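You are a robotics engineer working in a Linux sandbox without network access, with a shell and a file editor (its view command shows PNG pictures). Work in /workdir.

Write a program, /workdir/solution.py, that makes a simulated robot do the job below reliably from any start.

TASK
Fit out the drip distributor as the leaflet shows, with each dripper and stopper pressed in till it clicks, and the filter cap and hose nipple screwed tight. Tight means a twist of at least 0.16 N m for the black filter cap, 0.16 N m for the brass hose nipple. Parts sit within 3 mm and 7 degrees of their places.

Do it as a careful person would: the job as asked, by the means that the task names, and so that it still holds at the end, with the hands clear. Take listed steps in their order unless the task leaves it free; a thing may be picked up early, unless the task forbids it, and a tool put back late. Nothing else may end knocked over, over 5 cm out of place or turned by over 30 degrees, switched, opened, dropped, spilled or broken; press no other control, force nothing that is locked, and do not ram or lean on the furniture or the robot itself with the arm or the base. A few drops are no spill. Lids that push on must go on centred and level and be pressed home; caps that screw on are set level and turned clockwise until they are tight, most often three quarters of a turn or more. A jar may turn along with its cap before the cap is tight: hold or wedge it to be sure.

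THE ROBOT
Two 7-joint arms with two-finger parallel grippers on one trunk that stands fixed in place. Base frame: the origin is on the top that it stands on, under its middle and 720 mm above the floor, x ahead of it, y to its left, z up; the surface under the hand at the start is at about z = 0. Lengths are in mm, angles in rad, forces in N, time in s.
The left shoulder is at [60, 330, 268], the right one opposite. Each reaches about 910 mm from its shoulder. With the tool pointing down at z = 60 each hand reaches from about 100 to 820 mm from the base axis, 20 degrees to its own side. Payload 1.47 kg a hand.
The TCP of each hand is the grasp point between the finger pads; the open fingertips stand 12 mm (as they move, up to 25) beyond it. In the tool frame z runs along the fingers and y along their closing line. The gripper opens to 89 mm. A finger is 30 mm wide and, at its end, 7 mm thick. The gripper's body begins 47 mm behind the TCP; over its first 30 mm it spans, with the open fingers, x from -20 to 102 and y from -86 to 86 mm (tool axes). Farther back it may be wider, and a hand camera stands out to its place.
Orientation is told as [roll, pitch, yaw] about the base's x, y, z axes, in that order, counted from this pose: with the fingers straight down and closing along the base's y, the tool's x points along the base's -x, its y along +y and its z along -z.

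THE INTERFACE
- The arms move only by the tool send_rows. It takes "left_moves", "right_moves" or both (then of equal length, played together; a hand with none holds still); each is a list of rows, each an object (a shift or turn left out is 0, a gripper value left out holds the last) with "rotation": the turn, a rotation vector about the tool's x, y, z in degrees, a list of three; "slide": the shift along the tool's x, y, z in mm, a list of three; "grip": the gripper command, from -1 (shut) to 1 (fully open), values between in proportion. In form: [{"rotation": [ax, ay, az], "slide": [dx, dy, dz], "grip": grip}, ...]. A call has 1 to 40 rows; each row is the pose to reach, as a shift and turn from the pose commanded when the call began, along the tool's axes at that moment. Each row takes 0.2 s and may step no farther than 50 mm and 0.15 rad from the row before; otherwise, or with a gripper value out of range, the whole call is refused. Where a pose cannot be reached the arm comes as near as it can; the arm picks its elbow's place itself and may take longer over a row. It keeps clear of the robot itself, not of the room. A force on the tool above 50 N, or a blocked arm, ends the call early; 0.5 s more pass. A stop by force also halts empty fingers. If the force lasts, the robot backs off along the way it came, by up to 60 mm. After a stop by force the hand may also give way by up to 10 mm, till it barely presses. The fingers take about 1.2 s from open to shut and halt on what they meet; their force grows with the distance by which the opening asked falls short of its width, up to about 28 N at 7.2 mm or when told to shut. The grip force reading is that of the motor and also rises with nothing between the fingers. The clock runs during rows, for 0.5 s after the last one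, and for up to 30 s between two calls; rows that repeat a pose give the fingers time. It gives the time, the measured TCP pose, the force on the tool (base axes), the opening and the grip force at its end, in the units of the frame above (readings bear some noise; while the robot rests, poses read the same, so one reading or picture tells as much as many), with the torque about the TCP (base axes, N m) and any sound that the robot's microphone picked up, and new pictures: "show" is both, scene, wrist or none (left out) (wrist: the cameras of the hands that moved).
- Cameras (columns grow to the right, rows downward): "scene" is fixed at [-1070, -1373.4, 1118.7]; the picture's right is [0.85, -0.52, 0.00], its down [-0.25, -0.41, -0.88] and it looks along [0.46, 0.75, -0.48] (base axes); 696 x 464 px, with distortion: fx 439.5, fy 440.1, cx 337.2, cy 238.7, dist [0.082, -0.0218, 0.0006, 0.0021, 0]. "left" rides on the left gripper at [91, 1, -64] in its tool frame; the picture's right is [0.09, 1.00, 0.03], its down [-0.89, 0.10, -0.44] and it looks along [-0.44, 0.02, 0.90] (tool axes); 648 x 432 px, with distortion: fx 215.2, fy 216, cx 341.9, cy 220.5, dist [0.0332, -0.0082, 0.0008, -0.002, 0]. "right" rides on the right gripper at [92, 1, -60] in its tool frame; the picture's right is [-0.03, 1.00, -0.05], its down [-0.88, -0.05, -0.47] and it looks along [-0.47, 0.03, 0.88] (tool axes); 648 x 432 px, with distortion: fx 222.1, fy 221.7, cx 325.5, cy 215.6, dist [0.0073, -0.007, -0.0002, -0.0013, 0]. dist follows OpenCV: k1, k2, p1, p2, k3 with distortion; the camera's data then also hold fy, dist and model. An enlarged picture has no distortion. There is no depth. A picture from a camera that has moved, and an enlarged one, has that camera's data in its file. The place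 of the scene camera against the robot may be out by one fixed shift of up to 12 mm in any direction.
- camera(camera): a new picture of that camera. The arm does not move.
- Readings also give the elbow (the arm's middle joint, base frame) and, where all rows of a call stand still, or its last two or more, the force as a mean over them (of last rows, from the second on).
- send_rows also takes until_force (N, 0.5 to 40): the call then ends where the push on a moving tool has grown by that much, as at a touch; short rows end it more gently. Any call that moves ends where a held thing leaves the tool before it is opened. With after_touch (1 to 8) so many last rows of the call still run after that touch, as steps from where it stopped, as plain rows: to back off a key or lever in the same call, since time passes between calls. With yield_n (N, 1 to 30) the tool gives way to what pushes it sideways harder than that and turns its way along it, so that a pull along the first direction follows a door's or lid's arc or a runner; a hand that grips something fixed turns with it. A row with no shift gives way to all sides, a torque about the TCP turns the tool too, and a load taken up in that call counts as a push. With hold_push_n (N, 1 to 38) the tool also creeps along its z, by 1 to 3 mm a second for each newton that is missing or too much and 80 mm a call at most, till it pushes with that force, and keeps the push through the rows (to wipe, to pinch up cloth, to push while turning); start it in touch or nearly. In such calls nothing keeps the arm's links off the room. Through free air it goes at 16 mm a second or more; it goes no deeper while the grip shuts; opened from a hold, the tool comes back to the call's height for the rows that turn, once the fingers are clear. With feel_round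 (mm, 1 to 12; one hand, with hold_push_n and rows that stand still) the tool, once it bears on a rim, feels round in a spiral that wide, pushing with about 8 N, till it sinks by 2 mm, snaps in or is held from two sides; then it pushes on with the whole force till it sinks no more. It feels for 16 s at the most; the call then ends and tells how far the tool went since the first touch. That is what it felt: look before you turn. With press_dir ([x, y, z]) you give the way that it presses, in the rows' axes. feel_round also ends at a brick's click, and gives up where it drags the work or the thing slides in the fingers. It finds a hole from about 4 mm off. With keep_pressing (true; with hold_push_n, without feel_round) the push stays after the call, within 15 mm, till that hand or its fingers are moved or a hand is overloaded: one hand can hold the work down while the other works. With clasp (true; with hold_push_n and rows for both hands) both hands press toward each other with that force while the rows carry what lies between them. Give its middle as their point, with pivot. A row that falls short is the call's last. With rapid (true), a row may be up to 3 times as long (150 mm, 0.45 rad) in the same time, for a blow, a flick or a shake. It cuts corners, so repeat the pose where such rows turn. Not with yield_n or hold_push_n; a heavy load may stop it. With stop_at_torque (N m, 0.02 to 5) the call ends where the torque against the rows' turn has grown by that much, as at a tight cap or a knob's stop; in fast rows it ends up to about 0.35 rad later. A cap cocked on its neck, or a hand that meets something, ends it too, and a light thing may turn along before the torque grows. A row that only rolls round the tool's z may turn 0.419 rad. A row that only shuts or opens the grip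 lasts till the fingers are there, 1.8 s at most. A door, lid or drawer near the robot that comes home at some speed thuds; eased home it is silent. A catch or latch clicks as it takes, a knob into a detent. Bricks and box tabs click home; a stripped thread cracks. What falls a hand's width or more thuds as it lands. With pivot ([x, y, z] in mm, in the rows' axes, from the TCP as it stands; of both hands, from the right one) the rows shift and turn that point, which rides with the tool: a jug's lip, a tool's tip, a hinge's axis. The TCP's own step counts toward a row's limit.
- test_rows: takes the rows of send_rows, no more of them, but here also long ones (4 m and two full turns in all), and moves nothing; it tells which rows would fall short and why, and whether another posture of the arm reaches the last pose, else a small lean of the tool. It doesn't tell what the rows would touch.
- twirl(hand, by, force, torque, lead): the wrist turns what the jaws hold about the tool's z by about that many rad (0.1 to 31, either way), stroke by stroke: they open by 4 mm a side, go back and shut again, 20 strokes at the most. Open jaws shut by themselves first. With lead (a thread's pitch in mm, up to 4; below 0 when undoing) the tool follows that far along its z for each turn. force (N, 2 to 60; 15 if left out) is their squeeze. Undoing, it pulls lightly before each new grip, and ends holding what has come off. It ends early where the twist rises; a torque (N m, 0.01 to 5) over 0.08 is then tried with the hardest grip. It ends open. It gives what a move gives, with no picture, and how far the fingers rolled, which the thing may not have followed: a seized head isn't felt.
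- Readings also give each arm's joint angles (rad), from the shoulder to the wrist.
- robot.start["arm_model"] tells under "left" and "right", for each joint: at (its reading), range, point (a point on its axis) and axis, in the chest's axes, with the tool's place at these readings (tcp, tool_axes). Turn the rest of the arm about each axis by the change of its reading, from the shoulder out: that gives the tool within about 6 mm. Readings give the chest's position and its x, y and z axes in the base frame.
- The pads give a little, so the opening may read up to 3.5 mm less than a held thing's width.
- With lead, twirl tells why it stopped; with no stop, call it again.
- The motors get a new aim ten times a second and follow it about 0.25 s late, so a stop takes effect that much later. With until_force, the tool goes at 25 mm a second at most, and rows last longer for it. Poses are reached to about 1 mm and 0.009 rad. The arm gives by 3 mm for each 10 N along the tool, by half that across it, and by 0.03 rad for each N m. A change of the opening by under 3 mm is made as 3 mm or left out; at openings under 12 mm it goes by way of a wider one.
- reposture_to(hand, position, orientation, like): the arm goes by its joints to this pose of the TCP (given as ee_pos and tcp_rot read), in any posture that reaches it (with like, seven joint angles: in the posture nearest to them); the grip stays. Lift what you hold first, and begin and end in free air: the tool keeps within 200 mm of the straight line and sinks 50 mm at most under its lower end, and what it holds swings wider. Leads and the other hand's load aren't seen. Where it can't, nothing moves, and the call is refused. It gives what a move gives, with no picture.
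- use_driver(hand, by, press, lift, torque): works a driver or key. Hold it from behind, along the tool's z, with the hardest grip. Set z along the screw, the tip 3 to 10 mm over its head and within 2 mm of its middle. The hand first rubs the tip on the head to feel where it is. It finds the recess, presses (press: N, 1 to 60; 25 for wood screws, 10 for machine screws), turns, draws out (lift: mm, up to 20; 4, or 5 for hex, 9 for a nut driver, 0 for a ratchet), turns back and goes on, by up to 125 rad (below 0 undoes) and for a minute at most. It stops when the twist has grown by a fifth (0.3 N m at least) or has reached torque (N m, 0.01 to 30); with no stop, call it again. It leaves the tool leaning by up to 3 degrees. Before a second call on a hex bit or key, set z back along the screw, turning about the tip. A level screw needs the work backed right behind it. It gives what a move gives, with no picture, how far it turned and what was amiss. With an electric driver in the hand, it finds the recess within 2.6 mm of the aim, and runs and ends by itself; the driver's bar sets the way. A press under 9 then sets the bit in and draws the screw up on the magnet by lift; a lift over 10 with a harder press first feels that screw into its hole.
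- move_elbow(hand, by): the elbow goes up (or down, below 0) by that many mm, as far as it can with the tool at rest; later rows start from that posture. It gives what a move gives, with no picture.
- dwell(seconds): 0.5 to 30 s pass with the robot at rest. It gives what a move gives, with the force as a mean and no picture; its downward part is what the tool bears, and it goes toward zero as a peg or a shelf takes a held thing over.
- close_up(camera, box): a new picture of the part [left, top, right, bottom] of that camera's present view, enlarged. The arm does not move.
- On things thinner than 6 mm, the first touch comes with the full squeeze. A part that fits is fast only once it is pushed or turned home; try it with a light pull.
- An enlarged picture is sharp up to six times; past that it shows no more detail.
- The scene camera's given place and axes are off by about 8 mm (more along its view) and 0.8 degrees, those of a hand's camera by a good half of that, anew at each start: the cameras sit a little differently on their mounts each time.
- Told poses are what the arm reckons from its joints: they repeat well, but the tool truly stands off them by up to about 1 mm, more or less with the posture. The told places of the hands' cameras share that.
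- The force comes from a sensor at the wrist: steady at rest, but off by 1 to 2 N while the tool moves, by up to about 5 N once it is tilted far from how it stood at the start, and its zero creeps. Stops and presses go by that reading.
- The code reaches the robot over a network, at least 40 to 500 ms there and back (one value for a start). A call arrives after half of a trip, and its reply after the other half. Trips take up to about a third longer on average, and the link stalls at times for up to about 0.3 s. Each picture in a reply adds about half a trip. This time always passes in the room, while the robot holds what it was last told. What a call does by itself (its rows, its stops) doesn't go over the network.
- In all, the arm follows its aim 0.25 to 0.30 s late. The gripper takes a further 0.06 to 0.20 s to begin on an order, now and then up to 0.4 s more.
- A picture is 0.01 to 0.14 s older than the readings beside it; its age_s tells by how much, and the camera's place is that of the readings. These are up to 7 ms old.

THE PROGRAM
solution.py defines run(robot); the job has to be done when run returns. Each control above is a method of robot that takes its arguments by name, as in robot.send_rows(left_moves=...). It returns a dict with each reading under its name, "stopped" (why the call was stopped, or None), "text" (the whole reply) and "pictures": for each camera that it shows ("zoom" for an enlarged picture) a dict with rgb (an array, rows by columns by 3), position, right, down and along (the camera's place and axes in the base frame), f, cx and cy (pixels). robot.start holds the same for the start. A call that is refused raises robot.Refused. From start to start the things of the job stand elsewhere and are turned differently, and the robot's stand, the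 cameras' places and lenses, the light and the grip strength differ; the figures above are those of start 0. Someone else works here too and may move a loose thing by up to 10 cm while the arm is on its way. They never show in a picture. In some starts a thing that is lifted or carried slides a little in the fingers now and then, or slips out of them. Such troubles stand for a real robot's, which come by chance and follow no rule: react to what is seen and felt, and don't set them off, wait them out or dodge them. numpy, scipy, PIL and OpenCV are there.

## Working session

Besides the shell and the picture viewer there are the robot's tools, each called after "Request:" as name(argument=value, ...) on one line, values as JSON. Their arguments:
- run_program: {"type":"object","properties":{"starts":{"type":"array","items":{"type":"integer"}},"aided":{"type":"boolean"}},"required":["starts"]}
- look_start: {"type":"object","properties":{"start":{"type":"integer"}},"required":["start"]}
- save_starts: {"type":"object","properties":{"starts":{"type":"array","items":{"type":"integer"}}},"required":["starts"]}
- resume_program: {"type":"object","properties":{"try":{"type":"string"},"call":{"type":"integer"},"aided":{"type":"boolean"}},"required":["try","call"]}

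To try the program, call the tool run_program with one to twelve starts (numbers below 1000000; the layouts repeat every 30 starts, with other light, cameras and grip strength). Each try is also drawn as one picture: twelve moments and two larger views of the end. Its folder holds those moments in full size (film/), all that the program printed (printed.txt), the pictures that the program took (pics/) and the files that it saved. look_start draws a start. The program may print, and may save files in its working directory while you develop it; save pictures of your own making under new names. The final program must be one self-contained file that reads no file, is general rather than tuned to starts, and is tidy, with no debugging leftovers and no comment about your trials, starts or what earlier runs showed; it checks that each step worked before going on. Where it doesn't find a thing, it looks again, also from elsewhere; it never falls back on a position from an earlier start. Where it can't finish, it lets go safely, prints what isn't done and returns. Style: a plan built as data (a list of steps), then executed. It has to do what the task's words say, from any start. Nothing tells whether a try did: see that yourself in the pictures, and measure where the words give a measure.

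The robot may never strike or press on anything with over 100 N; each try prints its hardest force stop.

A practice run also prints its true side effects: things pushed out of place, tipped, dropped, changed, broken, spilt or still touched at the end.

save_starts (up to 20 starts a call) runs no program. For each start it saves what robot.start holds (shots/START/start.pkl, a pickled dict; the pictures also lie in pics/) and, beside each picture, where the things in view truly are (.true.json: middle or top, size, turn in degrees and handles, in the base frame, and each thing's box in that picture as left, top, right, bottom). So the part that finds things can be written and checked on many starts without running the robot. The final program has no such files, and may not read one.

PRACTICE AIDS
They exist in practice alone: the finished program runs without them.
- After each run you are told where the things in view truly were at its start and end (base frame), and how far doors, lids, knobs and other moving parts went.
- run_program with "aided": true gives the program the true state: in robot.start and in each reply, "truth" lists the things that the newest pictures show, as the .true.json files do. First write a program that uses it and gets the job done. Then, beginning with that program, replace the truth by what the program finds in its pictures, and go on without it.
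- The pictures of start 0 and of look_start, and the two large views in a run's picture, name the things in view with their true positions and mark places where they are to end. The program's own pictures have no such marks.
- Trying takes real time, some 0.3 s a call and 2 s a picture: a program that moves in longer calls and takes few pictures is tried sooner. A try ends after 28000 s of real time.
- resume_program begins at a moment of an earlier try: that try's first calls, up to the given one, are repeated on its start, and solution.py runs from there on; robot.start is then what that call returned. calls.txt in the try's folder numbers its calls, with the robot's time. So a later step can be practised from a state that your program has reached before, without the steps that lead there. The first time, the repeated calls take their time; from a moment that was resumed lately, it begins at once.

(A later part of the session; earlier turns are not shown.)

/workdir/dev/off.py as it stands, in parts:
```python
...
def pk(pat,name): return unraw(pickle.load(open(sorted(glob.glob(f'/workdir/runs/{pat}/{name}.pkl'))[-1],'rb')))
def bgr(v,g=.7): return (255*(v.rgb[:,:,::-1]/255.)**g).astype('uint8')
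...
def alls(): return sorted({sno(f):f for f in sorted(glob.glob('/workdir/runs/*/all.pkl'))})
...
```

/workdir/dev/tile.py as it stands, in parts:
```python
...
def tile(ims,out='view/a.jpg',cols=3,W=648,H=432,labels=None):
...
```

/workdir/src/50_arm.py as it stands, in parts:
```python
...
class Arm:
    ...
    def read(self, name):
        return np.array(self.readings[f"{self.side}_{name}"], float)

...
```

```bash
cd /workdir && cat src/30_map.py src/35_room.py src/40_parts.py
```

```text
# ---------------------------------------------------------------- what stands on the table

MAP_LOW, MAP_HIGH, MAP_STEP = np.array([-160.0, -1080.0]), np.array([760.0, 1080.0]), 2.0
TALLEST = 295.0
LEAFLETS_FROM = 370.0  # beyond this x, what is tall is a leaflet that leans away from the robot


def unhidden(view):
    """The pixels of a view that the robot itself does not cover."""
    mask = hand_mask(view, view.opening, grow=5.0).astype(np.uint8)
    around = unit(np.array([d for d in itertools.product((-1.0, 0, 1), repeat=3) if any(d)]))
    for *centre, radius in view.robot:
        if to_local(view.pose, np.array(centre))[2] > radius + 25:
            fill_hull(mask, view.project(centre + (radius + 4) * around))
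    return np.pad(mask[2:-2, 2:-2] == 0, 2)


def local_mean(image, mask, size):
    """The mean of a colour image over the masked cells nearby; 0 where there are none."""
    sums = np.dstack([image * mask[..., None], mask]).astype(np.float32)
    sums = cv2.blur(cv2.blur(sums, (size, size)), (size, size))
    return sums[..., :3] / (sums[..., 3:] + 1e-4)


def laid_flat(view, image, level, widest=1.25):
    """An image of a view laid on a level of the map, and the cells that it really shows."""
    grid = level_grid(MAP_LOW + 1.5 * MAP_STEP, MAP_HIGH, 4 * MAP_STEP, level)
    slant = norm(grid[..., :2] - view.pose[:2, 3]) / (view.pose[2, 3] - level)
    both = cv2.resize(np.dstack([view.project(grid), slant]).astype(np.float32), None, fx=4, fy=4)
    shown = sample(unhidden(view).astype(np.float32), both[..., :2]) > 0.9
    return sample(image, both[..., :2]), shown & (both[..., 2] < widest)


def likeness(views, table):
    """For each view a map of how well its pattern agrees with that of some other view."""
    patterns, best = [], []
    for view in views:
        pattern = np.multiply(*laid_flat(view, texture(view), table))
        spread = np.sqrt(blurred(pattern ** 2, 3.5) + 0.01)
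        patterns.append(np.clip(np.round(40 * np.array([pattern, spread])), -127, 127).astype(np.int8))
        best.append(np.zeros(pattern.shape, np.float16))
    for a, b in itertools.combinations(range(len(views)), 2):
        if 75 < norm(views[a].pose[:3, 3] - views[b].pose[:3, 3]) < 700:
            product, spread = patterns[a].astype(np.float32) * patterns[b]
            alike = blurred(product, 3.5) / spread
            alike = np.minimum(alike, cv2.blur(alike, (25, 25)) + 0.25).astype(np.float16)
            best[a], best[b] = np.maximum(best[a], alike), np.maximum(best[b], alike)
    return best


def bare_table(views, table):
    """For each view two maps: where it shows bare table, and where it shows something else."""
    compared = sum(laid_flat(view, view.rgb, table)[1] for view in views) > 1
    for view, alike in zip(views, likeness(views, table)):
        colour, visible = laid_flat(view, np.log(blurred(view.rgb, 0.6) + 10), table)
        sure = morphed((alike > 0.72) & visible, cv2.MORPH_OPEN, 7) > 0
        hue = colour - colour.mean(axis=2, keepdims=True)
        for limit in (0.16, 0.09):
            sure &= norm(hue - local_mean(hue, sure, 71)) < limit
        patches = ndimage.label(sure)[0]
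        sure &= (np.bincount(patches.ravel()) > 900)[patches]
        odd = colour - local_mean(colour, sure, 17)
        light = odd.mean(axis=2)
        usual = (norm(odd - light[..., None]) < 0.06) & (light < 0.13) & (light > -0.35)
        bare = morphed(usual & visible, cv2.MORPH_CLOSE, 3)
        bare = morphed(bare, cv2.MORPH_OPEN, 5)
        yield bare, (1 - bare) * visible * compared


def carve_heights(views, table):
    """A map of how high things may stand: space before bare table is free."""
    maps = [(view.pose[:3, 3], cv2.merge([m.astype(np.uint8) for m in pair]))
            for view, pair in zip(views, bare_table(views, table))]
    heights = np.zeros(maps[0][1].shape[:2], np.float32)
    for height in np.arange(5, TALLEST + 1, 5):
        votes = 0
        for eye, both in maps:
            gain = (eye[2] - table) / (eye[2] - table - height)
            row, column = (eye[:2] - MAP_LOW) / MAP_STEP * (1 - gain)
            votes += cv2.warpAffine(both, np.array([[gain, 0, column], [0, gain, row]]),
                                    heights.shape[::-1], flags=cv2.WARP_INVERSE_MAP)
        borne = heights >= height - 10 if height > 10 else votes[..., 1] >= 2
        heights[borne & (votes[..., 0] <= votes[..., 1] // 4)] = height
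    x = np.arange(MAP_LOW[0], MAP_HIGH[0], MAP_STEP)[:, None]
    beside_the_robot = np.maximum(3 * x - 150, 30) * (x > -40)
    return morphed(morphed(np.minimum(heights, beside_the_robot), cv2.MORPH_OPEN, 3), cv2.MORPH_CLOSE, 5)


def with_leaflets(heights):
    """Give the leaflets their true slope and their overhanging sides, which carving misses."""
    first = int((LEAFLETS_FROM - MAP_LOW[0]) / MAP_STEP)
    near, far = heights[:first], heights[first:].copy()
    broad = morphed(morphed(near > 240, cv2.MORPH_OPEN, 25), cv2.MORPH_DILATE, 45)
    lines = [cv2.line(np.zeros((61, 141), np.uint8), (0, 30 - d), (140, 30 + d), 1)
             for d in range(-30, 31, 5)]
    long = np.any([cv2.morphologyEx((far > 30).astype(np.uint8), cv2.MORPH_OPEN, line,
                                    borderValue=0) for line in lines], axis=0)
    ceiling, floor = near[-1] + 10, np.zeros(far.shape[1])
    for row, line in enumerate(far):
        ceiling = np.minimum(ndimage.maximum_filter1d(ceiling, 1 + 2 * (row % 2)) + 3.6, line + 10)
        floor = ndimage.maximum_filter1d(floor, 1 if row % 4 else 3)
        floor = np.maximum(floor + 3.4 * (floor > 0), 4 * long[row])
        line[:] = np.minimum(np.maximum(np.minimum(line, ceiling), floor), TALLEST)
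    return np.vstack([np.maximum(near, TALLEST * broad), far])


def footprint(points, step):
    """The cells of a map with this step that the convex hull of some points covers."""
    mask = np.zeros(((MAP_HIGH - MAP_LOW) / step).astype(int), np.uint8)
    fill_hull(mask, ((points[:, :2] - MAP_LOW) / step)[:, ::-1])
    return mask > 0


def map_at(image, points):
    """The values of a map, of any step, under some points."""
    size = np.array(image.shape[:2])
    cells = np.clip((points[..., :2] - MAP_LOW) * size / (MAP_HIGH - MAP_LOW) + 0.5, 0, size - 1)
    return image[cells[..., 0].astype(int), cells[..., 1].astype(int)]


def distance_to(mask, step):
    return np.minimum(cv2.distanceTransform((~mask).astype(np.uint8), cv2.DIST_L2, 5), 999) * step


class Room:
    """Heights over the table: exact for the known solids, generous for all loose things."""
    LEVELS = np.array([*range(0, 120, 6), *range(120, 320, 14)], np.float32)

    def __init__(self):
        self.table, self.solids, self.bases = 0.0, [], []
        self.grid = level_grid(MAP_LOW, MAP_HIGH, MAP_STEP)
        self.carved = self.loose = self.solid = self.margined = self.distances = None

    def set_heights(self, carved):
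        """Take over a carved map, less what the known solids account for."""
        solid = np.zeros((MAP_HIGH - MAP_LOW).astype(int), np.float32)
        for points in self.solids:
            cells = footprint(points, 1)
            solid[cells] = np.maximum(solid[cells], points[:, 2].max() - self.table)
        apart = distance_to(solid[::2, ::2] > 0, MAP_STEP)
        self.carved, self.solid = carved, morphed(solid, cv2.MORPH_DILATE, 3)
        self.loose = with_leaflets(np.minimum(carved, (20 + 2 * apart) * (apart > 5)))
        everything = np.maximum(self.loose, self.solid[::2, ::2])
        self.margined = morphed(everything, cv2.MORPH_DILATE, 7)
        coarse = morphed(everything, cv2.MORPH_DILATE, 3)[::2, ::2]
        self.distances = np.dstack([distance_to(coarse > level, 2 * MAP_STEP)
                                    for level in [-1, *self.LEVELS[:-1]]])

    def near(self, point, radius):
        return norm(self.grid[..., :2] - point[:2]) < radius

    def add_solid(self, body):
        self.solids += [body.point(piece) for piece in body.pieces]
        self.set_heights(self.carved)

    def ball_gap(self, balls):
        above = np.maximum(0, balls[..., 2:3] - self.table - self.LEVELS)
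        gaps = np.hypot(map_at(self.distances, balls), above).min(axis=-1) - balls[..., 3]
        return gaps.min(axis=-1)


# ---------------------------------------------------------------- the loose parts

@dataclass(frozen=True)
class Kind:
    """A kind of part.  Its z points up when it is fitted, and z = 0 is then level with the rim."""
    name: str
    pieces: tuple           # convex pieces, the bulkiest first
    tint: object            # from red, green and blue: high on the part, low on the table
    contrast: float         # how much that tint stands out, at least
    waist: tuple            # where the pads take it: from z, to z, radius
    tilts: tuple            # the elevations of its axis to look for

    @property
    def foot(self):
        return float(np.vstack(self.pieces)[:, 2].min())

    @property
    def head(self):
        return float(np.vstack(self.pieces)[:, 2].max())

    def placed(self, middle, axis, scale):
        return Body(self.pieces, frame_along(axis, middle), scale).moved_to(middle)


STEM = lathe((-10.3, 2.8), (-9.1, 3.9), (0, 3.9))
DRIPPER = (lathe((0, 9.2), (0.8, 10), (13.3, 10), (14.2, 9.1)), STEM,
           lathe((14.2, 2.7), (19, 2.7), (23.2, 1.9)))
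ANY_TILT = (0, -39, 31, 67, 90, -65, -90)

RED = Kind("red dripper", DRIPPER, lambda r, g, b: r - g - abs(g - b) / 2, 0.3, (1, 13.2, 10), ANY_TILT)
GREEN = replace(RED, name="green dripper", tint=lambda r, g, b: g - np.maximum(r, b), contrast=0.15)
BLUE = replace(RED, name="blue dripper", tint=lambda r, g, b: b - (r + g) / 2)
WHITE = Kind("white stopper", (lathe((0, 8.1), (13.2, 8.1), (14.2, 7.1)), STEM),
             lambda r, g, b: b, 0.1, (0.3, 13.2, 8.1), ANY_TILT)
NIPPLE = Kind("hose nipple", (lathe((0, 14.2), (14.2, 14.2), sides=6),
                              lathe((-10.3, 6.7), (-9.1, 7.8), (0, 7.8)),
                              lathe((14.2, 8), (33.5, 8), (35.3, 6.7))),
              lambda r, g, b: g - b, 0.15, (15.5, 33.5, 8), (0, 30, -20, 90, -90))
FILTER = Kind("mesh filter", (lathe((-33, 11), (-32, 12.2), (21, 12.2), (22, 11)),),
              lambda r, g, b: b + 3 * np.maximum(g - b, 0), 0.06, (-30, 20, 12.2), (90, 0))
CAP = Kind("filter cap", (lathe((-12, 21.7), (25, 21.7), (26.5, 20.5)),),
           lambda r, g, b: b - 1.4 * r, 0.04, (-10, 24, 21.7), (90, 0))


def resting(body, table):
    return replace(body, frame=shifted(body.frame, UP * (table - body.vertices[:, 2].min())))


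def stands_out(kind, body, view):
    """By how much the part's tint is higher just inside its outline than just outside."""
    marks, tint = body.outline(view), kind.tint(*cv2.split(shades(view)))
    if not len(marks.pixels):
        return 0.0
    steps = view.pixels_per_mm(body.middle) * np.array([[-3.0], [2.0]])
    inside, outside = sample(tint, marks.pixels[:, None] + steps * marks.normals[:, None]).T
    return float(np.median(inside - outside))


def colour_sight(view, hidden):
    return view, blurred(view.rgb, 1.0), hidden


def identify(kind, zooms, near, scale, table):
    """The part that two enlarged pictures show near a place, or None."""
    first, second = zooms
    guesses = [resting(kind.placed(near, direction(heading, tilt), scale), table) for tilt in kind.tilts
               for heading in range(0, 360, 360 if abs(tilt) == 90 else 30 if abs(tilt) > 60 else 15)]
    paired = []
    for one in search(first, kind.tint, guesses, 22, 0.9)[:10]:
        for two in search(second, kind.tint, [one], 14, 0.9):
            rays = [view.bearings(view.project(body.middle[None])) for view, body in zip(zooms, (one, two))]
            (middle,), (miss,) = crossing(first, rays[0], second, rays[1])
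            paired.append(replace(one.moved_to(middle), match=one.match + two.match - 10 * abs(miss)))
    sights = [colour_sight(view, ~unhidden(view)) for view in zooms]
    fits = [refine(body, sights, (4, 4, 4, 15, 15, 15, 0))
            for body in sorted(paired, key=lambda body: -body.match)[:4]]
    fits = [body for body in fits if body.match > 0.55 and -4 < body.vertices[:, 2].min() - table < 60
            and max(stands_out(kind, body, view) for view in zooms) > kind.contrast]
    return max(fits, key=lambda body: body.match, default=None)


def likely_places(kind, views, room, scale):
    """Places where the views show a patch of the part's tint and size; the likeliest first."""
    usual = resting(kind.placed(np.zeros(3), direction(0, kind.tilts[0]), scale), room.table)
    level = usual.middle[2] if kind.tilts[0] == 0 else usual.vertices[:, 2].max()
    radius = scale * (kind.waist[2] if kind.tilts[0] else 0.33 * (kind.head - kind.foot))
    tint = overlay(views, (kind.tint(*cv2.split(shades(view))) for view in views), level)
    inner, grid = blurred(tint, 0.4 * radius / MAP_STEP), room.grid + UP * usual.middle[2]
    blob = inner - blurred(tint, 1.2 * radius / MAP_STEP)
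    peaks = grid[(blob == ndimage.maximum_filter(blob, 9)) & (blob > kind.contrast / 12)]
    around = np.array([direction(heading) for heading in range(0, 360, 15)])
    inside, outside = (map_at(tint, peaks[:, None] + share * radius * around) for share in (0.5, 1.75))
    score = np.percentile(inside, 25, axis=1) - np.percentile(outside, 75, axis=1)
    low = map_at(morphed(room.loose, cv2.MORPH_OPEN, 31), peaks) < 12
    return [(score[i], peaks[i]) for i in np.argsort(-score) if low[i] and score[i] > kind.contrast / 3]
```

```bash
cd /workdir && cat src/50_arm.py src/60_survey.py
```

```text
# ---------------------------------------------------------------- moving an arm

class Arm:
    """One arm with its hand and camera; `readings` are shared with the other arm."""

    def __init__(self, robot, side, readings, room):
        self.robot, self.side, self.readings, self.room = robot, side, readings, room
        self.chain = Chain(robot.start, side)
        self.mount = Mount()
        self.lens = View(robot.start["pictures"][side], self.mount)
        self.mount.told = np.linalg.inv(self.tool) @ self.lens.told
        self.other = None
        self.rest = self.posture
        self.base = self.chain.points[0] * [1, 1, 0]
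        self.outward = np.sign(self.base[1])
        self.load = np.zeros((0, 4))
        self.random = np.random.default_rng(1)

    def read(self, name):
        return np.array(self.readings[f"{self.side}_{name}"], float)

    @property
    def tool(self):
        rotation = Rotation.from_euler("xyz", self.read("tcp_rot")).as_matrix()
        return pose(rotation @ attitude(180), self.read("ee_pos"))

    @property
    def posture(self):
        return self.read("joint angles")

    @property
    def opening(self):
        return float(self.read("width"))

    @property
    def camera(self):
        """The camera's pose in tool axes."""
        return self.mount.told @ self.mount.correction

    def call(self, control, **arguments):
        try:
            reply = getattr(self.robot, control)(**arguments)
        except self.robot.Refused as refusal:
            raise Trouble(f"{control} was refused: {refusal}") from refusal
        self.readings.update(reply)
        return reply

    # pictures

    def _view(self, picture):
        upper, fore, _ = self.balls(self.posture)
        return View(picture, self.mount, self.opening,
                    np.vstack([self.neighbours(), self.chain.column, upper[0], fore[0]]))

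    def settled(self):
        self.call("dwell", seconds=0.5)
        return self

    def look(self):
        return self._view(self.call("camera", camera=self.side)["pictures"][self.side])

    def close_up(self, point, span):
        """An enlarged picture that shows about `span` mm from top to bottom round a point."""
        self.lens.told = self.tool @ self.mount.told
        share = np.clip(span * self.lens.pixels_per_mm(point) / self.lens.size[1], 1 / 6, 0.9)
        half = self.lens.size * share / 2
        middle = np.clip(self.lens.project(point), half, self.lens.size - half)
        box = [int(round(v)) for v in (*(middle - half), *(middle + half))]
        return self._view(self.call("close_up", camera=self.side, box=box)["pictures"]["zoom"])

    # straight moves

    def send(self, rows, **options):
        return self.call("send_rows", **{f"{self.side}_moves": rows}, **options)

    def rows_to(self, target, step):
        way = np.linalg.inv(self.tool) @ target
        slide, spin = way[:3, 3], Rotation.from_matrix(way[:3, :3]).as_rotvec(degrees=True)
        count = int(np.clip(np.ceil(max(norm(slide) / step, norm(spin) / 7)), 1, 40))
        return [{"slide": (slide * t).tolist(), "rotation": (spin * t).tolist()}
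                for t in np.arange(1, count + 1) / count]

    def move(self, target, step=25.0):
        """A straight move through free air."""
        reply = self.send(self.rows_to(target, step))
        if reply["stopped"] or norm(self.tool[:3, 3] - target[:3, 3]) > 5:
            raise Trouble(f"the {self.side} hand fell short: {reply['stopped'] or 'out of reach'}")

    def feel(self, target, force, step=4.0):
        """A straight move that ends at a touch; tells whether there was one."""
        return bool(self.send(self.rows_to(target, step), until_force=force)["stopped"])

    def grip(self, opening):
        return self.send([{"grip": float(np.clip(2 * opening / FULL_OPENING - 1, -1, 1))}])

    # moves by the joints

    def balls(self, postures, opening=None):
        hand = hand_balls(self.opening if opening is None else opening, self.camera[:3, 3])
        return self.chain.balls(postures, np.vstack([hand, self.load]))

    def neighbours(self, parked=False):
        """Balls round the mast and the other arm, as it stands or once it is parked."""
        other = self.other.balls(self.other.rest if parked else self.other.posture)
        return np.vstack([MAST, self.other.chain.column] + [balls[0] for balls in other])

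    def clearance(self, postures, opening=None, with_hand=True, parked=False):
        """The least gap to the robot itself and to the room, for each posture."""
        upper, fore, hand = self.balls(postures, opening)
        outer = np.concatenate([fore[:, 5:], hand], axis=1)
        return np.min([ball_gap(np.concatenate([upper, fore, hand], 1), self.neighbours(parked)) - 5,
                       ball_gap(outer, self.chain.column), ball_gap(outer, upper[:, :5]) + 10,
                       self.room.ball_gap(np.concatenate([upper, fore] + [hand] * with_hand, 1))],
                      axis=0)

    def postures_for(self, tools, margin=10.0, **options):
        """Clear postures for a list of tool poses, with the index of the pose of each."""
        if not len(tools):
            return np.zeros((0, 7)), np.zeros(0, int)
        postures, index = self.chain.solve(np.array(tools))
        clear = self.clearance(postures, **options) > margin if len(index) else []
        return postures[clear], index[clear]

    def _passable(self, start, end, margin):
        count = int(np.abs(end - start) @ [25, 25, 15, 20, 10, 10, 4]) + 3
        postures = np.linspace(start, end, count)
        return all(self.clearance(part).min() >= margin for part in (postures[1::5], postures))

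    def _raised(self, posture):
        tool = self.chain.forward(posture)[0][0]
        tools = np.array([shifted(tool, UP * rise) for rise in (0, 50, 120, 240)])
        postures, good = self.chain.follow(tools, np.tile(posture, (len(tools), 1)))
        return [posture] + list(postures[1:][good[1:]])

    def _explore(self, start, goal, margin):
        """A way found by growing two random trees toward each other."""
        trees = [[[start]], [[goal]]]
        low = np.maximum(np.minimum(start, goal) - 0.9, self.chain.low + 0.1)
        high = np.minimum(np.maximum(start, goal) + 0.9, self.chain.high - 0.1)
        for attempt in range(500):
            tree, other = trees[attempt % 2], trees[1 - attempt % 2]
            aim = self.random.uniform(low, high)
            branch = min(tree, key=lambda way: norm(way[-1] - aim))
            tip = branch[-1] + (aim - branch[-1]) * min(1.0, 0.7 / norm(aim - branch[-1]))
            if self._passable(branch[-1], tip, margin):
                tree.append(branch + [tip])
                rest = min(other, key=lambda way: norm(way[-1] - tip))
                if self._passable(tip, rest[-1], margin):
                    way = tree[-1] + rest[::-1]
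                    return way[::-1] if attempt % 2 else way
        raise Trouble(f"no free way for the {self.side} arm")

    def way_to(self, goal):
        """Postures to pass, in straight lines of the joints, from here to the goal."""
        start = self.posture
        margin = min(14.0, self.clearance(np.array([start, goal])).min() - 2)
        pairs = itertools.product(enumerate(self._raised(start)), enumerate(self._raised(goal)))
        for (_, first), (_, last) in sorted(pairs, key=lambda pair: pair[0][0] + pair[1][0]):
            way = [start, first, last, goal]
            if all(self._passable(way[i], way[i + 1], margin) for i in (1, 0, 2)):
                break
        else:
            way = self._explore(start, goal, margin)
        short = [0]
        while short[-1] < len(way) - 1:
            here = short[-1]
            short.append(next(i for i in range(len(way) - 1, here, -1)
                              if i == here + 1 or self._passable(way[here], way[i], margin)))
        return [way[i] for i in short]

    def _hop(self, start, end):
        """One move by the joints; in halves where the tool would swing wide or it is refused."""
        tools = self.chain.forward(np.linspace(start, end, 15))[0]
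        track = tools[:, :3, 3]
        swing = norm(track - np.linspace(track[0], track[-1], 15)).max()
        if swing < 130 and track[:, 2].min() > min(track[0, 2], track[-1, 2]) - 25:
            angles = Rotation.from_matrix(tools[-1, :3, :3] @ attitude(180)).as_euler("xyz")
            try:
                reply = self.call("reposture_to", hand=self.side, position=track[-1].tolist(),
                                  orientation=angles.tolist(), like=end.tolist())
            except Trouble:
                if np.abs(end - start).max() < 0.3:
                    return self.move(tools[-1], 15)
            else:
                if reply["stopped"]:
                    raise Trouble(f"the {self.side} arm was stopped: {reply['stopped']}")
                return None
        self._hop(start, (start + end) / 2)
        return self._hop((start + end) / 2, end)

    def travel(self, goal):
        if np.abs(goal - self.posture).max() > 0.02:
            way = self.way_to(goal)
            for start, end in zip(way, way[1:]):
                self._hop(start, end)

    def travel_to_any(self, tools, extra_cost=None):
        """Go to the handiest of several tool poses; gives its index."""
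        postures, index = self.postures_for(tools)
        if not len(index):
            raise Trouble(f"the {self.side} arm has no clear posture there")
        cost = self.chain.strain(postures) + 0.5 * np.abs(postures - self.posture).max(axis=1)
        best = np.argmin(cost if extra_cost is None else cost + np.asarray(extra_cost)[index])
        self.travel(postures[best])
        return index[best]

    def looking(self, eye, heading, slant=0.0):
        """The tool pose that puts the camera at `eye`, looking down but for a slant."""
        along = self.camera[:3, 2]
        rotation = attitude(heading, np.degrees(np.arctan2(-along[0], along[2])) - slant)
        return pose(rotation, eye - rotation @ self.camera[:3, 3])

    def viewpoint(self, point, eye, earlier=()):
        """The cost and the posture for an open view of a point, from as near to `eye` as may be."""
        best = np.inf, None
        for aside, rise in ((0, 0), (0, 80), (60, 0), (60, 120), (130, 40), (130, 180), (220, 120)):
            detour = aside / 50 + rise / 100
            eyes = [eye + UP * rise + aside * direction(h) for h in range(0, 360, 45 if aside else 360)]
            eyes = [e for e in eyes if all(norm(unit(e - point) - unit(o - point)) > 0.25 for o in earlier)]
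            if detour + 0.8 > best[0] or not eyes:
                continue
            tools = np.array([self.looking(e, heading, slant) for e in eyes
                              for heading in range(0, 360, 30) for slant in (0, 20)])
            seen_at = unit((np.linalg.inv(tools @ self.camera) @ [*point, 1])[:, :3])
            tools = tools[(seen_at[:, 2] > 0.78) & (seen_at[:, 1] < 0.36)]
            postures, index = self.postures_for(tools, 14, opening=FULL_OPENING, parked=True)
            if len(index):
                upper, fore, hand = self.balls(postures, FULL_OPENING)
                ray = np.linspace((tools[index] @ self.camera)[:, :, 3], [*point, 22], 12, axis=1)
                fixed = np.vstack([self.neighbours(parked=True), self.chain.column])
                gap = np.minimum(ball_gap(ray[:, 2:], np.concatenate([upper, fore, hand[:, :10]], 1)),
                                 ball_gap(ray[:, :-1], fixed))
                cost = (detour + self.chain.strain(postures) + np.maximum(0, -gap) / 3
                        + 0.4 * np.abs(postures - self.posture).max(axis=1))
                if cost.min() < best[0]:
                    best = cost.min(), postures[cost.argmin()]
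        return best


# ---------------------------------------------------------------- looking round

FIRST_LOOKS = ((330, 330, 0), (400, 70, -10), (170, 70, -120), (330, 500, 40))  # x, y, heading
SURVEY_HEIGHT = 480.0


class Bench:
    """Both arms, and what they have seen of the table."""

    def __init__(self, robot):
        self.room, readings = Room(), dict(robot.start)
        self.arms = left, right = [Arm(robot, side, readings, self.room) for side in ("left", "right")]
        left.other, right.other = right, left
        self.views, self.distributor = [], None
        self.room.set_heights(TALLEST * ~(self.room.near(left.base, 210) | self.room.near(right.base, 210)))
        for arm in self.arms:
            self.room.solids += [arm.base + piece for piece in (
                lathe((14, 65)), slab((-95, -50), (-42, 42), 55), slab((-88, 86), (-68, 68), 0.5))]

    def use(self, arm):
        """Give one arm the room by parking the other."""
        arm.other.travel(arm.other.rest)
        return arm

    def first_looks(self):
        """Pictures from high over anything that may stand on the table."""
        for arm in self.arms:
            arm.move(shifted(arm.tool, UP * max(0.0, 400 - arm.tool[2, 3])), 40)
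            arm.grip(FULL_OPENING)
        order = sorted(self.arms, key=lambda arm: -arm.outward * arm.tool[1, 3])
        for arm, looks in zip(order * 2, [FIRST_LOOKS[:1]] * 2 + [FIRST_LOOKS[1:]] * 2):
            for x, y, heading in looks:
                eye = np.array([x, y * arm.outward, SURVEY_HEIGHT])
                arm.travel_to_any([arm.looking(eye, heading * arm.outward)])
                self.views.append(arm.settled().look())

    def chart(self):
        """Calibrate the cameras and map the table from the pictures taken so far."""
        for arm in self.arms:
            calibrate([view for view in self.views if view.mount is arm.mount])
        self.room.table = table_height(self.views)
        self.room.set_heights(carve_heights(self.views, self.room.table))
        self.distributor = spot_distributor(self.views, self.room.table)

    def choose_rests(self):
        """An idle arm waits high up, turned well aside if the work is on its side."""
        for arm in self.arms:
            wanted = 110 if arm.outward * self.distributor.frame[1, 3] > -100 else 35
            headings = arm.outward * np.array([10, 35, 70, 110])
            postures, index = arm.chain.solve(np.array([
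                pose(attitude(h), arm.base + 330 * direction(h) + UP * 440) for h in headings]))
            cost = (np.abs(np.abs(headings[index]) - wanted) / 20 + arm.chain.strain(postures)
                    + np.abs(postures[:, 4]) + np.maximum(0, 25 - arm.clearance(postures)))
            arm.rest = postures[cost.argmin()]

    def look_at(self, point, eye, earlier=(), favourite=None):
        """Bring the handier arm's camera near `eye`, with an open view of a point; gives the arm."""
        offers = []
        for arm in sorted(self.arms, key=lambda arm: (arm is not favourite, norm(arm.base - eye))):
            if not offers or offers[0][0] > 3:
                cost, posture = arm.viewpoint(point, eye, earlier)
                offers.append((cost + 2 * len(offers), posture, arm))
        _, posture, arm = min(offers, key=lambda offer: offer[0])
        if posture is None:
            raise Trouble("neither camera gets a view of the place")
        self.use(arm).travel(posture)
        if arm.opening < FULL_OPENING - 3:
            arm.grip(FULL_OPENING)
        return arm.settled()

    def sweep(self, height=400.0, shift=0.0):
        """Pictures of the table all round the distributor."""
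        views = []
        for x, y in ((380, 400), (120, 400), (120, 60), (420, 130), (420, -150), (400, -430), (120, -330)):
            point = np.array([x, self.distributor.frame[1, 3] + y + shift, self.room.table])
            with suppress(Trouble):
                views.append(self.look_at(point, point + UP * height).look())
        return views

    def measure_distributor(self):
        """Find the distributor and the rack beside it exactly, from three places."""
        rough, arm, zooms, rack_zooms = self.distributor, None, [], []
        for along in (40, -170, 170):
            arm = self.look_at(rough.point([0, along / 2, 40]), rough.point([50, along, 310]),
                               [view.pose[:3, 3] for view in zooms], arm)
            self.views.append(arm.look())
            zooms.append(arm.close_up(rough.point([0, 48, 50]), 320))
            rack_zooms.append(arm.close_up(rough.point([15, -190, 17]), 280))
        found = fit_holes(rough, zooms, 30, range(-8, 9, 2), range(-12, 13, 3))
        if found.match < 0.4:
            raise Trouble("the distributor's ports were not found")
        rack = Body(RACK_HOLES, pose(found.frame[:3, :3], found.point([15, -190, 0])), found.scale)
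        rack = fit_holes(rack, rack_zooms[1::-1], 60, range(-16, 17, 2), (0,))
        self.distributor = found
        self.room.table = (self.room.table + found.frame[2, 3]) / 2
        self.room.carved = carve_heights(self.views, self.room.table)
        self.room.add_solid(replace(found, pieces=HOUSING))
        if rack.match > 0.3:
            self.room.add_solid(replace(rack, pieces=RACK))
        return found, rack, zooms, rack_zooms  #DEV

    def survey(self):
        self.first_looks()
        self.chart()
        self.choose_rests()
        self.views += self.sweep()
        self.chart()
        return self.measure_distributor()

    def inspect(self, point, span):
        """Enlarged and plain pictures of a place, from two sides."""
        arm, zooms, views = None, [], []
        for aside in (0, 85):
            eye = point + UP * 235 + aside * self.distributor.frame[:3, 0]
            arm = self.look_at(point, eye, [view.pose[:3, 3] for view in views], arm)
            views.append(arm.look())
            zooms.append(arm.close_up(point, span))
        return zooms, views
```

```bash
cd /workdir && cat dev/off.py dev/raw.py dev/x7.py dev/t6.py dev/tile.py; ls; ls tries | tail -30; df -h . | tail -1
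```

```text
import sys,glob,pickle,time,os,types
sys.path.insert(0,'/workdir/dev')
_src=''.join(open(f).read() for f in sorted(glob.glob('/workdir/src/*.py')))
open(f'/tmp/sol_{os.getpid()}.py','w').write(_src)
S=types.ModuleType('sol'); sys.modules['sol']=S; exec(compile(_src,f'/tmp/sol_{os.getpid()}.py','exec'),S.__dict__)
globals().update({k:v for k,v in S.__dict__.items() if not k.startswith('__')})
from tile import tile
np.set_printoptions(precision=2,suppress=True,linewidth=170)
def surveys(): return sorted(glob.glob('/workdir/runs/*/survey.pkl'),key=sno)
def sno(f): return int(f.split('_start')[1].split('/')[0])
def load(f):
    if isinstance(f,int): f=[g for g in surveys() if sno(g)==f][-1]
    D=pickle.load(open(f,'rb')); st=D['start']; D['mount']={}; D['no']=sno(f)
    for s in('left','right'):
        m=Mount(); v=View(st['pictures'][s],m)
        m.told=np.linalg.inv(pose(Rotation.from_euler('xyz',st[s+'_tcp_rot']).as_matrix()@attitude(180),st[s+'_ee_pos']))@v.told
        D['mount'][s]=m; D['wide'][s]=[View(p,m) for p in D['wide'][s]]; D['finger'][s]=[View(p,m) for p in D['finger'][s]]
    D['zoom']=[(t,View(p,D['mount'][s])) for s,t,p in D['zoom']]
    D['table']=np.median([t['centre'][2]-t['size'][2]/2 for t in D['truth'] if t.get('tilt')==0 and 'dripper' not in t['name'] and 'stopper' not in t['name']])
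    return D
def draw(marks,verts=None,im=None,gam=1):
    im=(255*(marks.view.rgb[:,:,::-1]/255.)**gam).astype('uint8') if im is None else im
    for p in marks.pixels: cv2.circle(im,tuple(np.round(p).astype(int).tolist()),1,(0,0,255),-1)
    if verts is not None:
        for p in marks.pixels+marks.misfit(verts)[:,None]*marks.normals: cv2.circle(im,tuple(np.round(p).astype(int).tolist()),1,(0,255,0),-1)
    return im

def cal(f):
    D=load(f); c=f'/tmp/cal_{D["no"]}.pkl'
    if not os.path.exists(c):
        for s in('left','right'): calibrate(D['wide'][s])
        pickle.dump(({s:D['mount'][s].correction for s in('left','right')},table_height(D['wide']['left']+D['wide']['right'])),open(c,'wb'))
    C,D['z']=pickle.load(open(c,'rb'))
    for s in C: D['mount'][s].correction=C[s]
    ch=[Chain(D['start'],s) for s in('left','right')]
    for s in C:
        for v,q in zip(D['wide'][s],D['post'][s]):
            b=[c.balls(np.array(p),hand_balls(88.8,[91,0,-62])) for c,p in zip(ch,q)]
            v.robot=np.vstack([MAST,ch[0].column,ch[1].column]+[x[0] for y in b for x in y[:2]]+[b[s=='left'][2][0]])
    D['views']=D['wide']['left']+D['wide']['right']
    return D
exec(open('/workdir/dev/raw.py').read())
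def pk(pat,name): return unraw(pickle.load(open(sorted(glob.glob(f'/workdir/runs/{pat}/{name}.pkl'))[-1],'rb')))
def bgr(v,g=.7): return (255*(v.rgb[:,:,::-1]/255.)**g).astype('uint8')
def hmap(H): return cv2.applyColorMap((np.sqrt(np.clip(H,0,300)/300)*255).astype('uint8'),cv2.COLORMAP_TURBO)[::-1,::-1].copy()
def over(v,*bodies,im=None):
    im=bgr(v).copy() if im is None else im
    for b,c in zip(bodies,((0,255,0),(0,0,255),(255,0,255))):
        if b is not None:
            for p in b.outline(v).pixels: cv2.circle(im,tuple(np.round(p).astype(int).tolist()),1,c,-1)
    return im
KINDS={'red dripper':RED,'green dripper':GREEN,'blue dripper':BLUE,'white stopper':WHITE,'brass hose nipple':NIPPLE,'mesh filter':FILTER,'black filter cap':CAP}
def alls(): return sorted({sno(f):f for f in sorted(glob.glob('/workdir/runs/*/all.pkl'))})
def room_of(n):
    D=pk(f'*t{n}','all'); R=Room(); R.table=D['z']; c=f'/tmp/carve{n}.npy'
    if not os.path.exists(c): np.save(c,carve_heights(D['views'],D['z']))
    R.carved=np.load(c)
    for y in(330,-330): R.solids+=[np.array([60,y,0])+p for p in (lathe((14, 65)), slab((-95, -50), (-42, 42), 55), slab((-88, 86), (-68, 68), 0.5))]
    R.add_solid(Body(HOUSING,*D['d'])); R.add_solid(Body(RACK,*D['r'])); return D,R
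import pickle,time
def raw(o):
    if isinstance(o,View): return dict(rgb=o.rgb,right=o.told[:3,0],down=o.told[:3,1],along=o.told[:3,2],position=o.told[:3,3],f=o.focal[0],fy=o.focal[1],cx=o.centre[0],cy=o.centre[1],dist=o.distortion,mt=o.mount.told,mc=o.mount.correction,op=o.opening,rb=np.array(o.robot))
    if isinstance(o,dict): return {k:raw(v) for k,v in o.items()}
    if isinstance(o,(list,tuple)): return [raw(v) for v in o]
    return o
def unraw(o):
    if isinstance(o,dict) and 'mt' in o: return View(o,Mount(o['mt'],o['mc']),o.get('op',88.8),o.get('rb',()))
    if isinstance(o,dict): return {k:unraw(v) for k,v in o.items()}
    if isinstance(o,(list,tuple)): return [unraw(v) for v in o]
    return o
TR={}
_call=Arm.call
def call(self,c,**k):
    try: r=_call(self,c,**k)
    except Trouble as t:
        LOG.append(('REFUSED',self.side,c,self.posture,k,self.other.posture,str(t))); print('REF',end=' '); raise
    T=r.get('truth') or []; T=T['things'] if isinstance(T,dict) else T
    for t in T: TR[(t['name'],tuple(np.round(np.array(t['centre'])/8)))]=t
    return r
Arm.call=call; LOG=[]
def run(robot):
    t0=time.time(); B=Bench(robot); D={'start':{k:v for k,v in robot.start.items() if k!='truth'},'parts':[]}
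    try:
        d,r,D['dz'],D['rz']=B.survey(); D['d']=(d.frame,d.scale); D['r']=(r.frame,r.scale); D['rest']=[a.rest for a in B.arms]; D['mc']=[a.mount.correction for a in B.arms]
        print(len(B.views),np.round([B.room.table,d.frame[2,3],d.scale,d.match,r.scale,r.match],2),round(time.time()-t0))
        for t in sorted(TR.values(),key=lambda t:-t['centre'][1]):
            if t['name'].split()[-1] in('dripper','stopper','nipple','filter','cap'):
                try: D['parts'].append((t,*B.inspect(np.array(t['centre']),80)))
                except Trouble as e: print(t['name'],e)
    finally:
        D.update(views=B.views,z=B.room.table,truth=list(TR.values()),log=LOG)
        pickle.dump(raw(D),open('all.pkl','wb')); print(round(time.time()-t0))
exec(open('dev/off.py').read())
ST={}
for n in (list(map(int,sys.argv[1:])) or alls()):
    D,R=room_of(n); sc=D['d'][1]; c=D['d'][0][:3,3]; out=[]
    for name,k in KINDS.items():
        P=[(s,p) for s,p in likely_places(k,D['views'],R,sc) if abs(p[1]-c[1])<560 and -90<p[0]<600]
        T=[np.array(t['centre']) for t,_,_ in D['parts'] if t['name']==name]
        out.append(name.split()[0]+':'+','.join(str(next((i for i,(s,p) in enumerate(P) if norm((p-t)[:2])<16),'-')) for t in T))
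    print(n,*out)
    for t,Z,W in D['parts']:
        k=KINDS[t['name']]; t0=time.time(); b=identify(k,Z,np.array(t['centre'])+[6,-5,0],sc,D['z'])
        if b is None: print('   MISS',t['name'],t['centre'],t['tilt']); continue
        V=b.vertices; e=b.point([0,0,(k.head+k.foot)/2])-t['centre']; dt=90-elevation_of(b.axis)-t['tilt']
        g=refine(b,[colour_sight(v,None) for v in Z],(4,4,4,15,15,15,5),(.7,.5))
        ST.setdefault(t['name'],[]).append([b.match,max(stands_out(k,b,v) for v in Z),*e,dt,V[:,2].min()-D['z'],g.scale/sc,time.time()-t0])
        if norm(e)>3 or abs(dt)>5 or b.match<.7: print('   ',t['name'],t['centre'],t['tilt'],e,round(dt),round(b.match,2))
for k,v in ST.items(): print(k[:9],np.min(v,0)[:2],np.mean(v,0),np.std(v,0)[2:7])
import sys,cv2,glob,numpy as np,os
def tile(ims,out='view/a.jpg',cols=3,W=648,H=432,labels=None):
    T=[]
    for i,im in enumerate(ims):
        k=min(W/im.shape[1],H/im.shape[0]); im=cv2.resize(im,None,fx=k,fy=k,interpolation=cv2.INTER_AREA if k<1 else cv2.INTER_CUBIC)
        if im.ndim==2: im=np.dstack([im]*3)
        t=np.zeros((H,W,3),np.uint8); t[:im.shape[0],:im.shape[1]]=im[:H,:W]
        if labels: cv2.putText(t,str(labels[i]),(4,20),0,.6,(0,255,255),2)
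        T.append(t)
    cols=min(cols,len(T))
    while len(T)%cols: T.append(T[0]*0)
    cv2.imwrite(out,np.vstack([np.hstack(T[i:i+cols]) for i in range(0,len(T),cols)]),[1,92])
if __name__=='__main__':
    run=sorted(glob.glob('/workdir/runs/'+sys.argv[1]+'*'))[-1]; cols=int(sys.argv[2]); W=int(sys.argv[3])
    fs=[f for n in sys.argv[4:] for f in sorted(glob.glob(f'{run}/pics/{int(n):03d}_*.png')+glob.glob(f'{run}/pics/{int(n):03d}_*.jpg'))]
    tile([cv2.imread(f)[::-1,::-1] for f in fs],cols=cols,W=W,H=W*2//3,labels=[os.path.basename(f) for f in fs])
dev
pics
runs
shots
solution.py
src
start0
view
/dev/vda        252G  3.2G   78G   4% /ls: cannot access 'tries': No such file or directory
```

```bash
cd /workdir && ls runs | tail -12; ls runs/*t30 | head; cat > dev/v1.py <<'E'
exec(open('dev/off.py').read())
D=pk('*t30','all')
print(D['d'],D['z'])
for t in D['truth']:
    if t['name'].split()[-1] in('dripper','stopper','nipple','filter','cap'): print({k:v for k,v in t.items() if k!='box'})
tile([bgr(D['dz'][0]),bgr(D['dz'][1])]+[bgr(D['views'][-3])]+[bgr(Z[1]) for t,Z,W in D['parts'] if t['name'].split()[-1] in ('nipple','filter','cap')],cols=3)
E
python dev/v1.py
```

```text
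013_start55
014_start30
014_start32
014_start34
014_start36
014_start39
014_start40
014_start41
014_start42
014_start43
014_start44
014_start46
runs/013_start30:
all.pkl
calls.txt
film
film.png
pics
printed.txt
solution.py

runs/014_start30:
[array([[   0.99,   -0.12,    0.  ,  304.5 ],
       [   0.12,    0.99,    0.  , -411.2 ],
       [   0.  ,    0.  ,    1.  ,   -0.48],
       [   0.  ,    0.  ,    0.  ,    1.  ]]), np.float64(1.0303679629003415)] -0.06400793406218952
{'name': 'red dripper', 'centre': [232.0, -726.0, 10.0], 'size': [21.0, 21.0, 34.0], 'yaw': 132.0, 'tilt': 90, 'foot_top_z': [0.0, 21.0]}
{'name': 'green dripper', 'centre': [390.0, -518.0, 10.0], 'size': [21.0, 21.0, 34.0], 'yaw': -103.0, 'tilt': 90, 'foot_top_z': [0.0, 21.0]}
{'name': 'white stopper', 'centre': [118.0, -653.0, 8.0], 'size': [16.0, 16.0, 25.0], 'yaw': -164.0, 'tilt': 90, 'foot_top_z': [0.0, 16.0]}
{'name': 'red dripper', 'centre': [62.0, -598.0, 10.0], 'size': [21.0, 21.0, 34.0], 'yaw': 45.0, 'tilt': 90, 'foot_top_z': [0.0, 21.0]}
{'name': 'blue dripper', 'centre': [406.0, -671.0, 10.0], 'size': [21.0, 21.0, 34.0], 'yaw': -113.0, 'tilt': 90, 'foot_top_z': [0.0, 21.0]}
{'name': 'white stopper', 'centre': [463.0, -687.0, 8.0], 'size': [16.0, 16.0, 25.0], 'yaw': -175.0, 'tilt': 90, 'foot_top_z': [-2.0, 18.0]}
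{'name': 'red dripper', 'centre': [192.0, -650.0, 12.0], 'size': [21.0, 21.0, 34.0], 'yaw': -96.0, 'tilt': 129, 'foot_top_z': [-7.0, 31.0]}
{'name': 'blue dripper', 'centre': [259.0, -545.0, 12.0], 'size': [21.0, 21.0, 34.0], 'yaw': 175.0, 'tilt': 129, 'foot_top_z': [-7.0, 31.0]}
{'name': 'black filter cap', 'centre': [164.0, -419.0, 20.0], 'size': [44.0, 44.0, 39.0], 'yaw': 86.0, 'tilt': 0, 'foot_top_z': [0.0, 39.0]}
{'name': 'brass hose nipple', 'centre': [183.0, -299.0, 12.0], 'size': [29.0, 25.0, 46.0], 'yaw': -159.0, 'tilt': 90, 'foot_top_z': [0.0, 25.0]}
{'name': 'mesh filter', 'centre': [146.0, -143.0, 28.0], 'size': [25.0, 25.0, 56.0], 'yaw': -177.0, 'tilt': 0, 'foot_top_z': [0.0, 56.0]}
```

View /workdir/view/a.jpg

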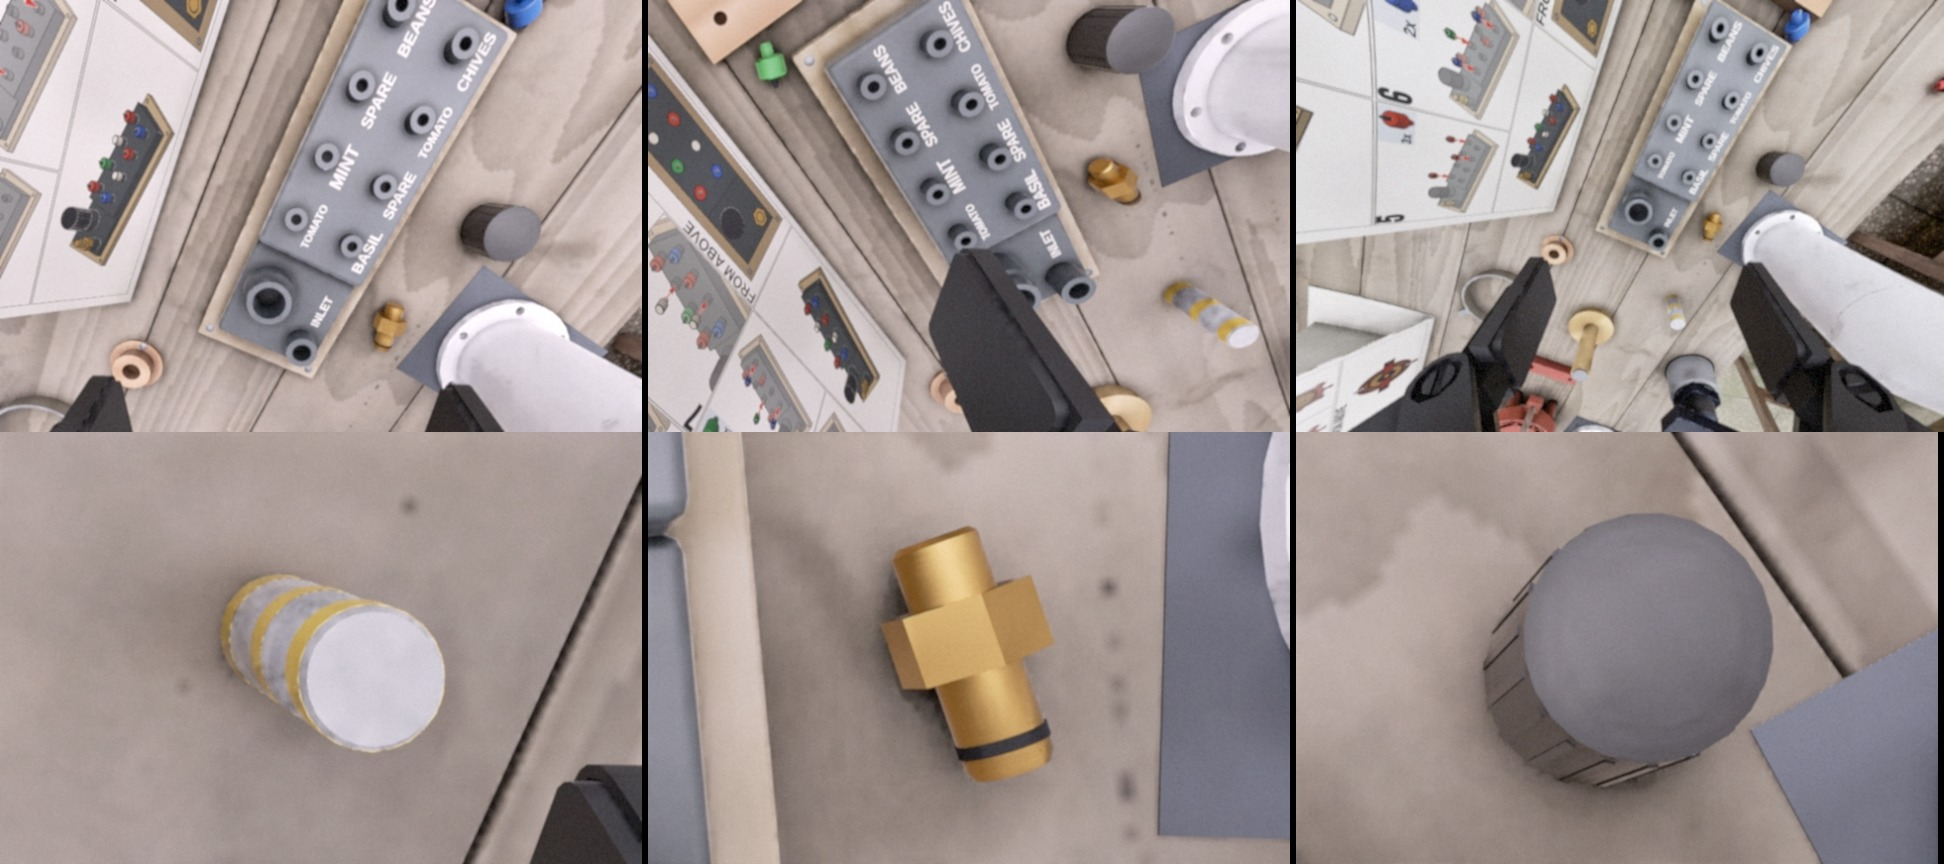

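```bash
cd /workdir && cat > dev/v1.py <<'E'
exec(open('dev/off.py').read())
I=[]
for n in alls():
    D=pk(f'*t{n}','all')
    for t,Z,W in D['parts']:
        if 'nipple' in t['name']:
            print(n,t['centre'],t['size'],t['tilt'],t['foot_top_z'],round(D['z'],1),round(D['d'][1],3))
            I+=[bgr(z)[40:-40,130:-130] for z in Z]
tile(I,cols=6,W=320,H=290)
E
python dev/v1.py
```

```text
30 [183.0, -299.0, 12.0] [29.0, 25.0, 46.0] 90 [0.0, 25.0] -0.1 1.03
32 [400.0, 455.0, 9.0] [28.0, 24.0, 45.0] 90 [-3.0, 21.0] -2.6 0.989
34 [359.0, 373.0, 4.0] [27.0, 24.0, 44.0] 90 [-8.0, 16.0] -8.4 0.98
36 [98.0, -164.0, 10.0] [27.0, 23.0, 43.0] 90 [-2.0, 21.0] -1.9 0.955
39 [308.0, -205.0, 7.0] [26.0, 23.0, 42.0] 90 [-5.0, 18.0] -4.8 0.942
42 [96.0, -112.0, 7.0] [30.0, 26.0, 49.0] 90 [-6.0, 20.0] -5.7 1.078
46 [367.0, 337.0, 3.0] [30.0, 26.0, 48.0] 90 [-10.0, 16.0] -10.0 1.066
55 [105.0, 727.0, 6.0] [30.0, 26.0, 49.0] 90 [-7.0, 19.0] -7.0 1.079
```

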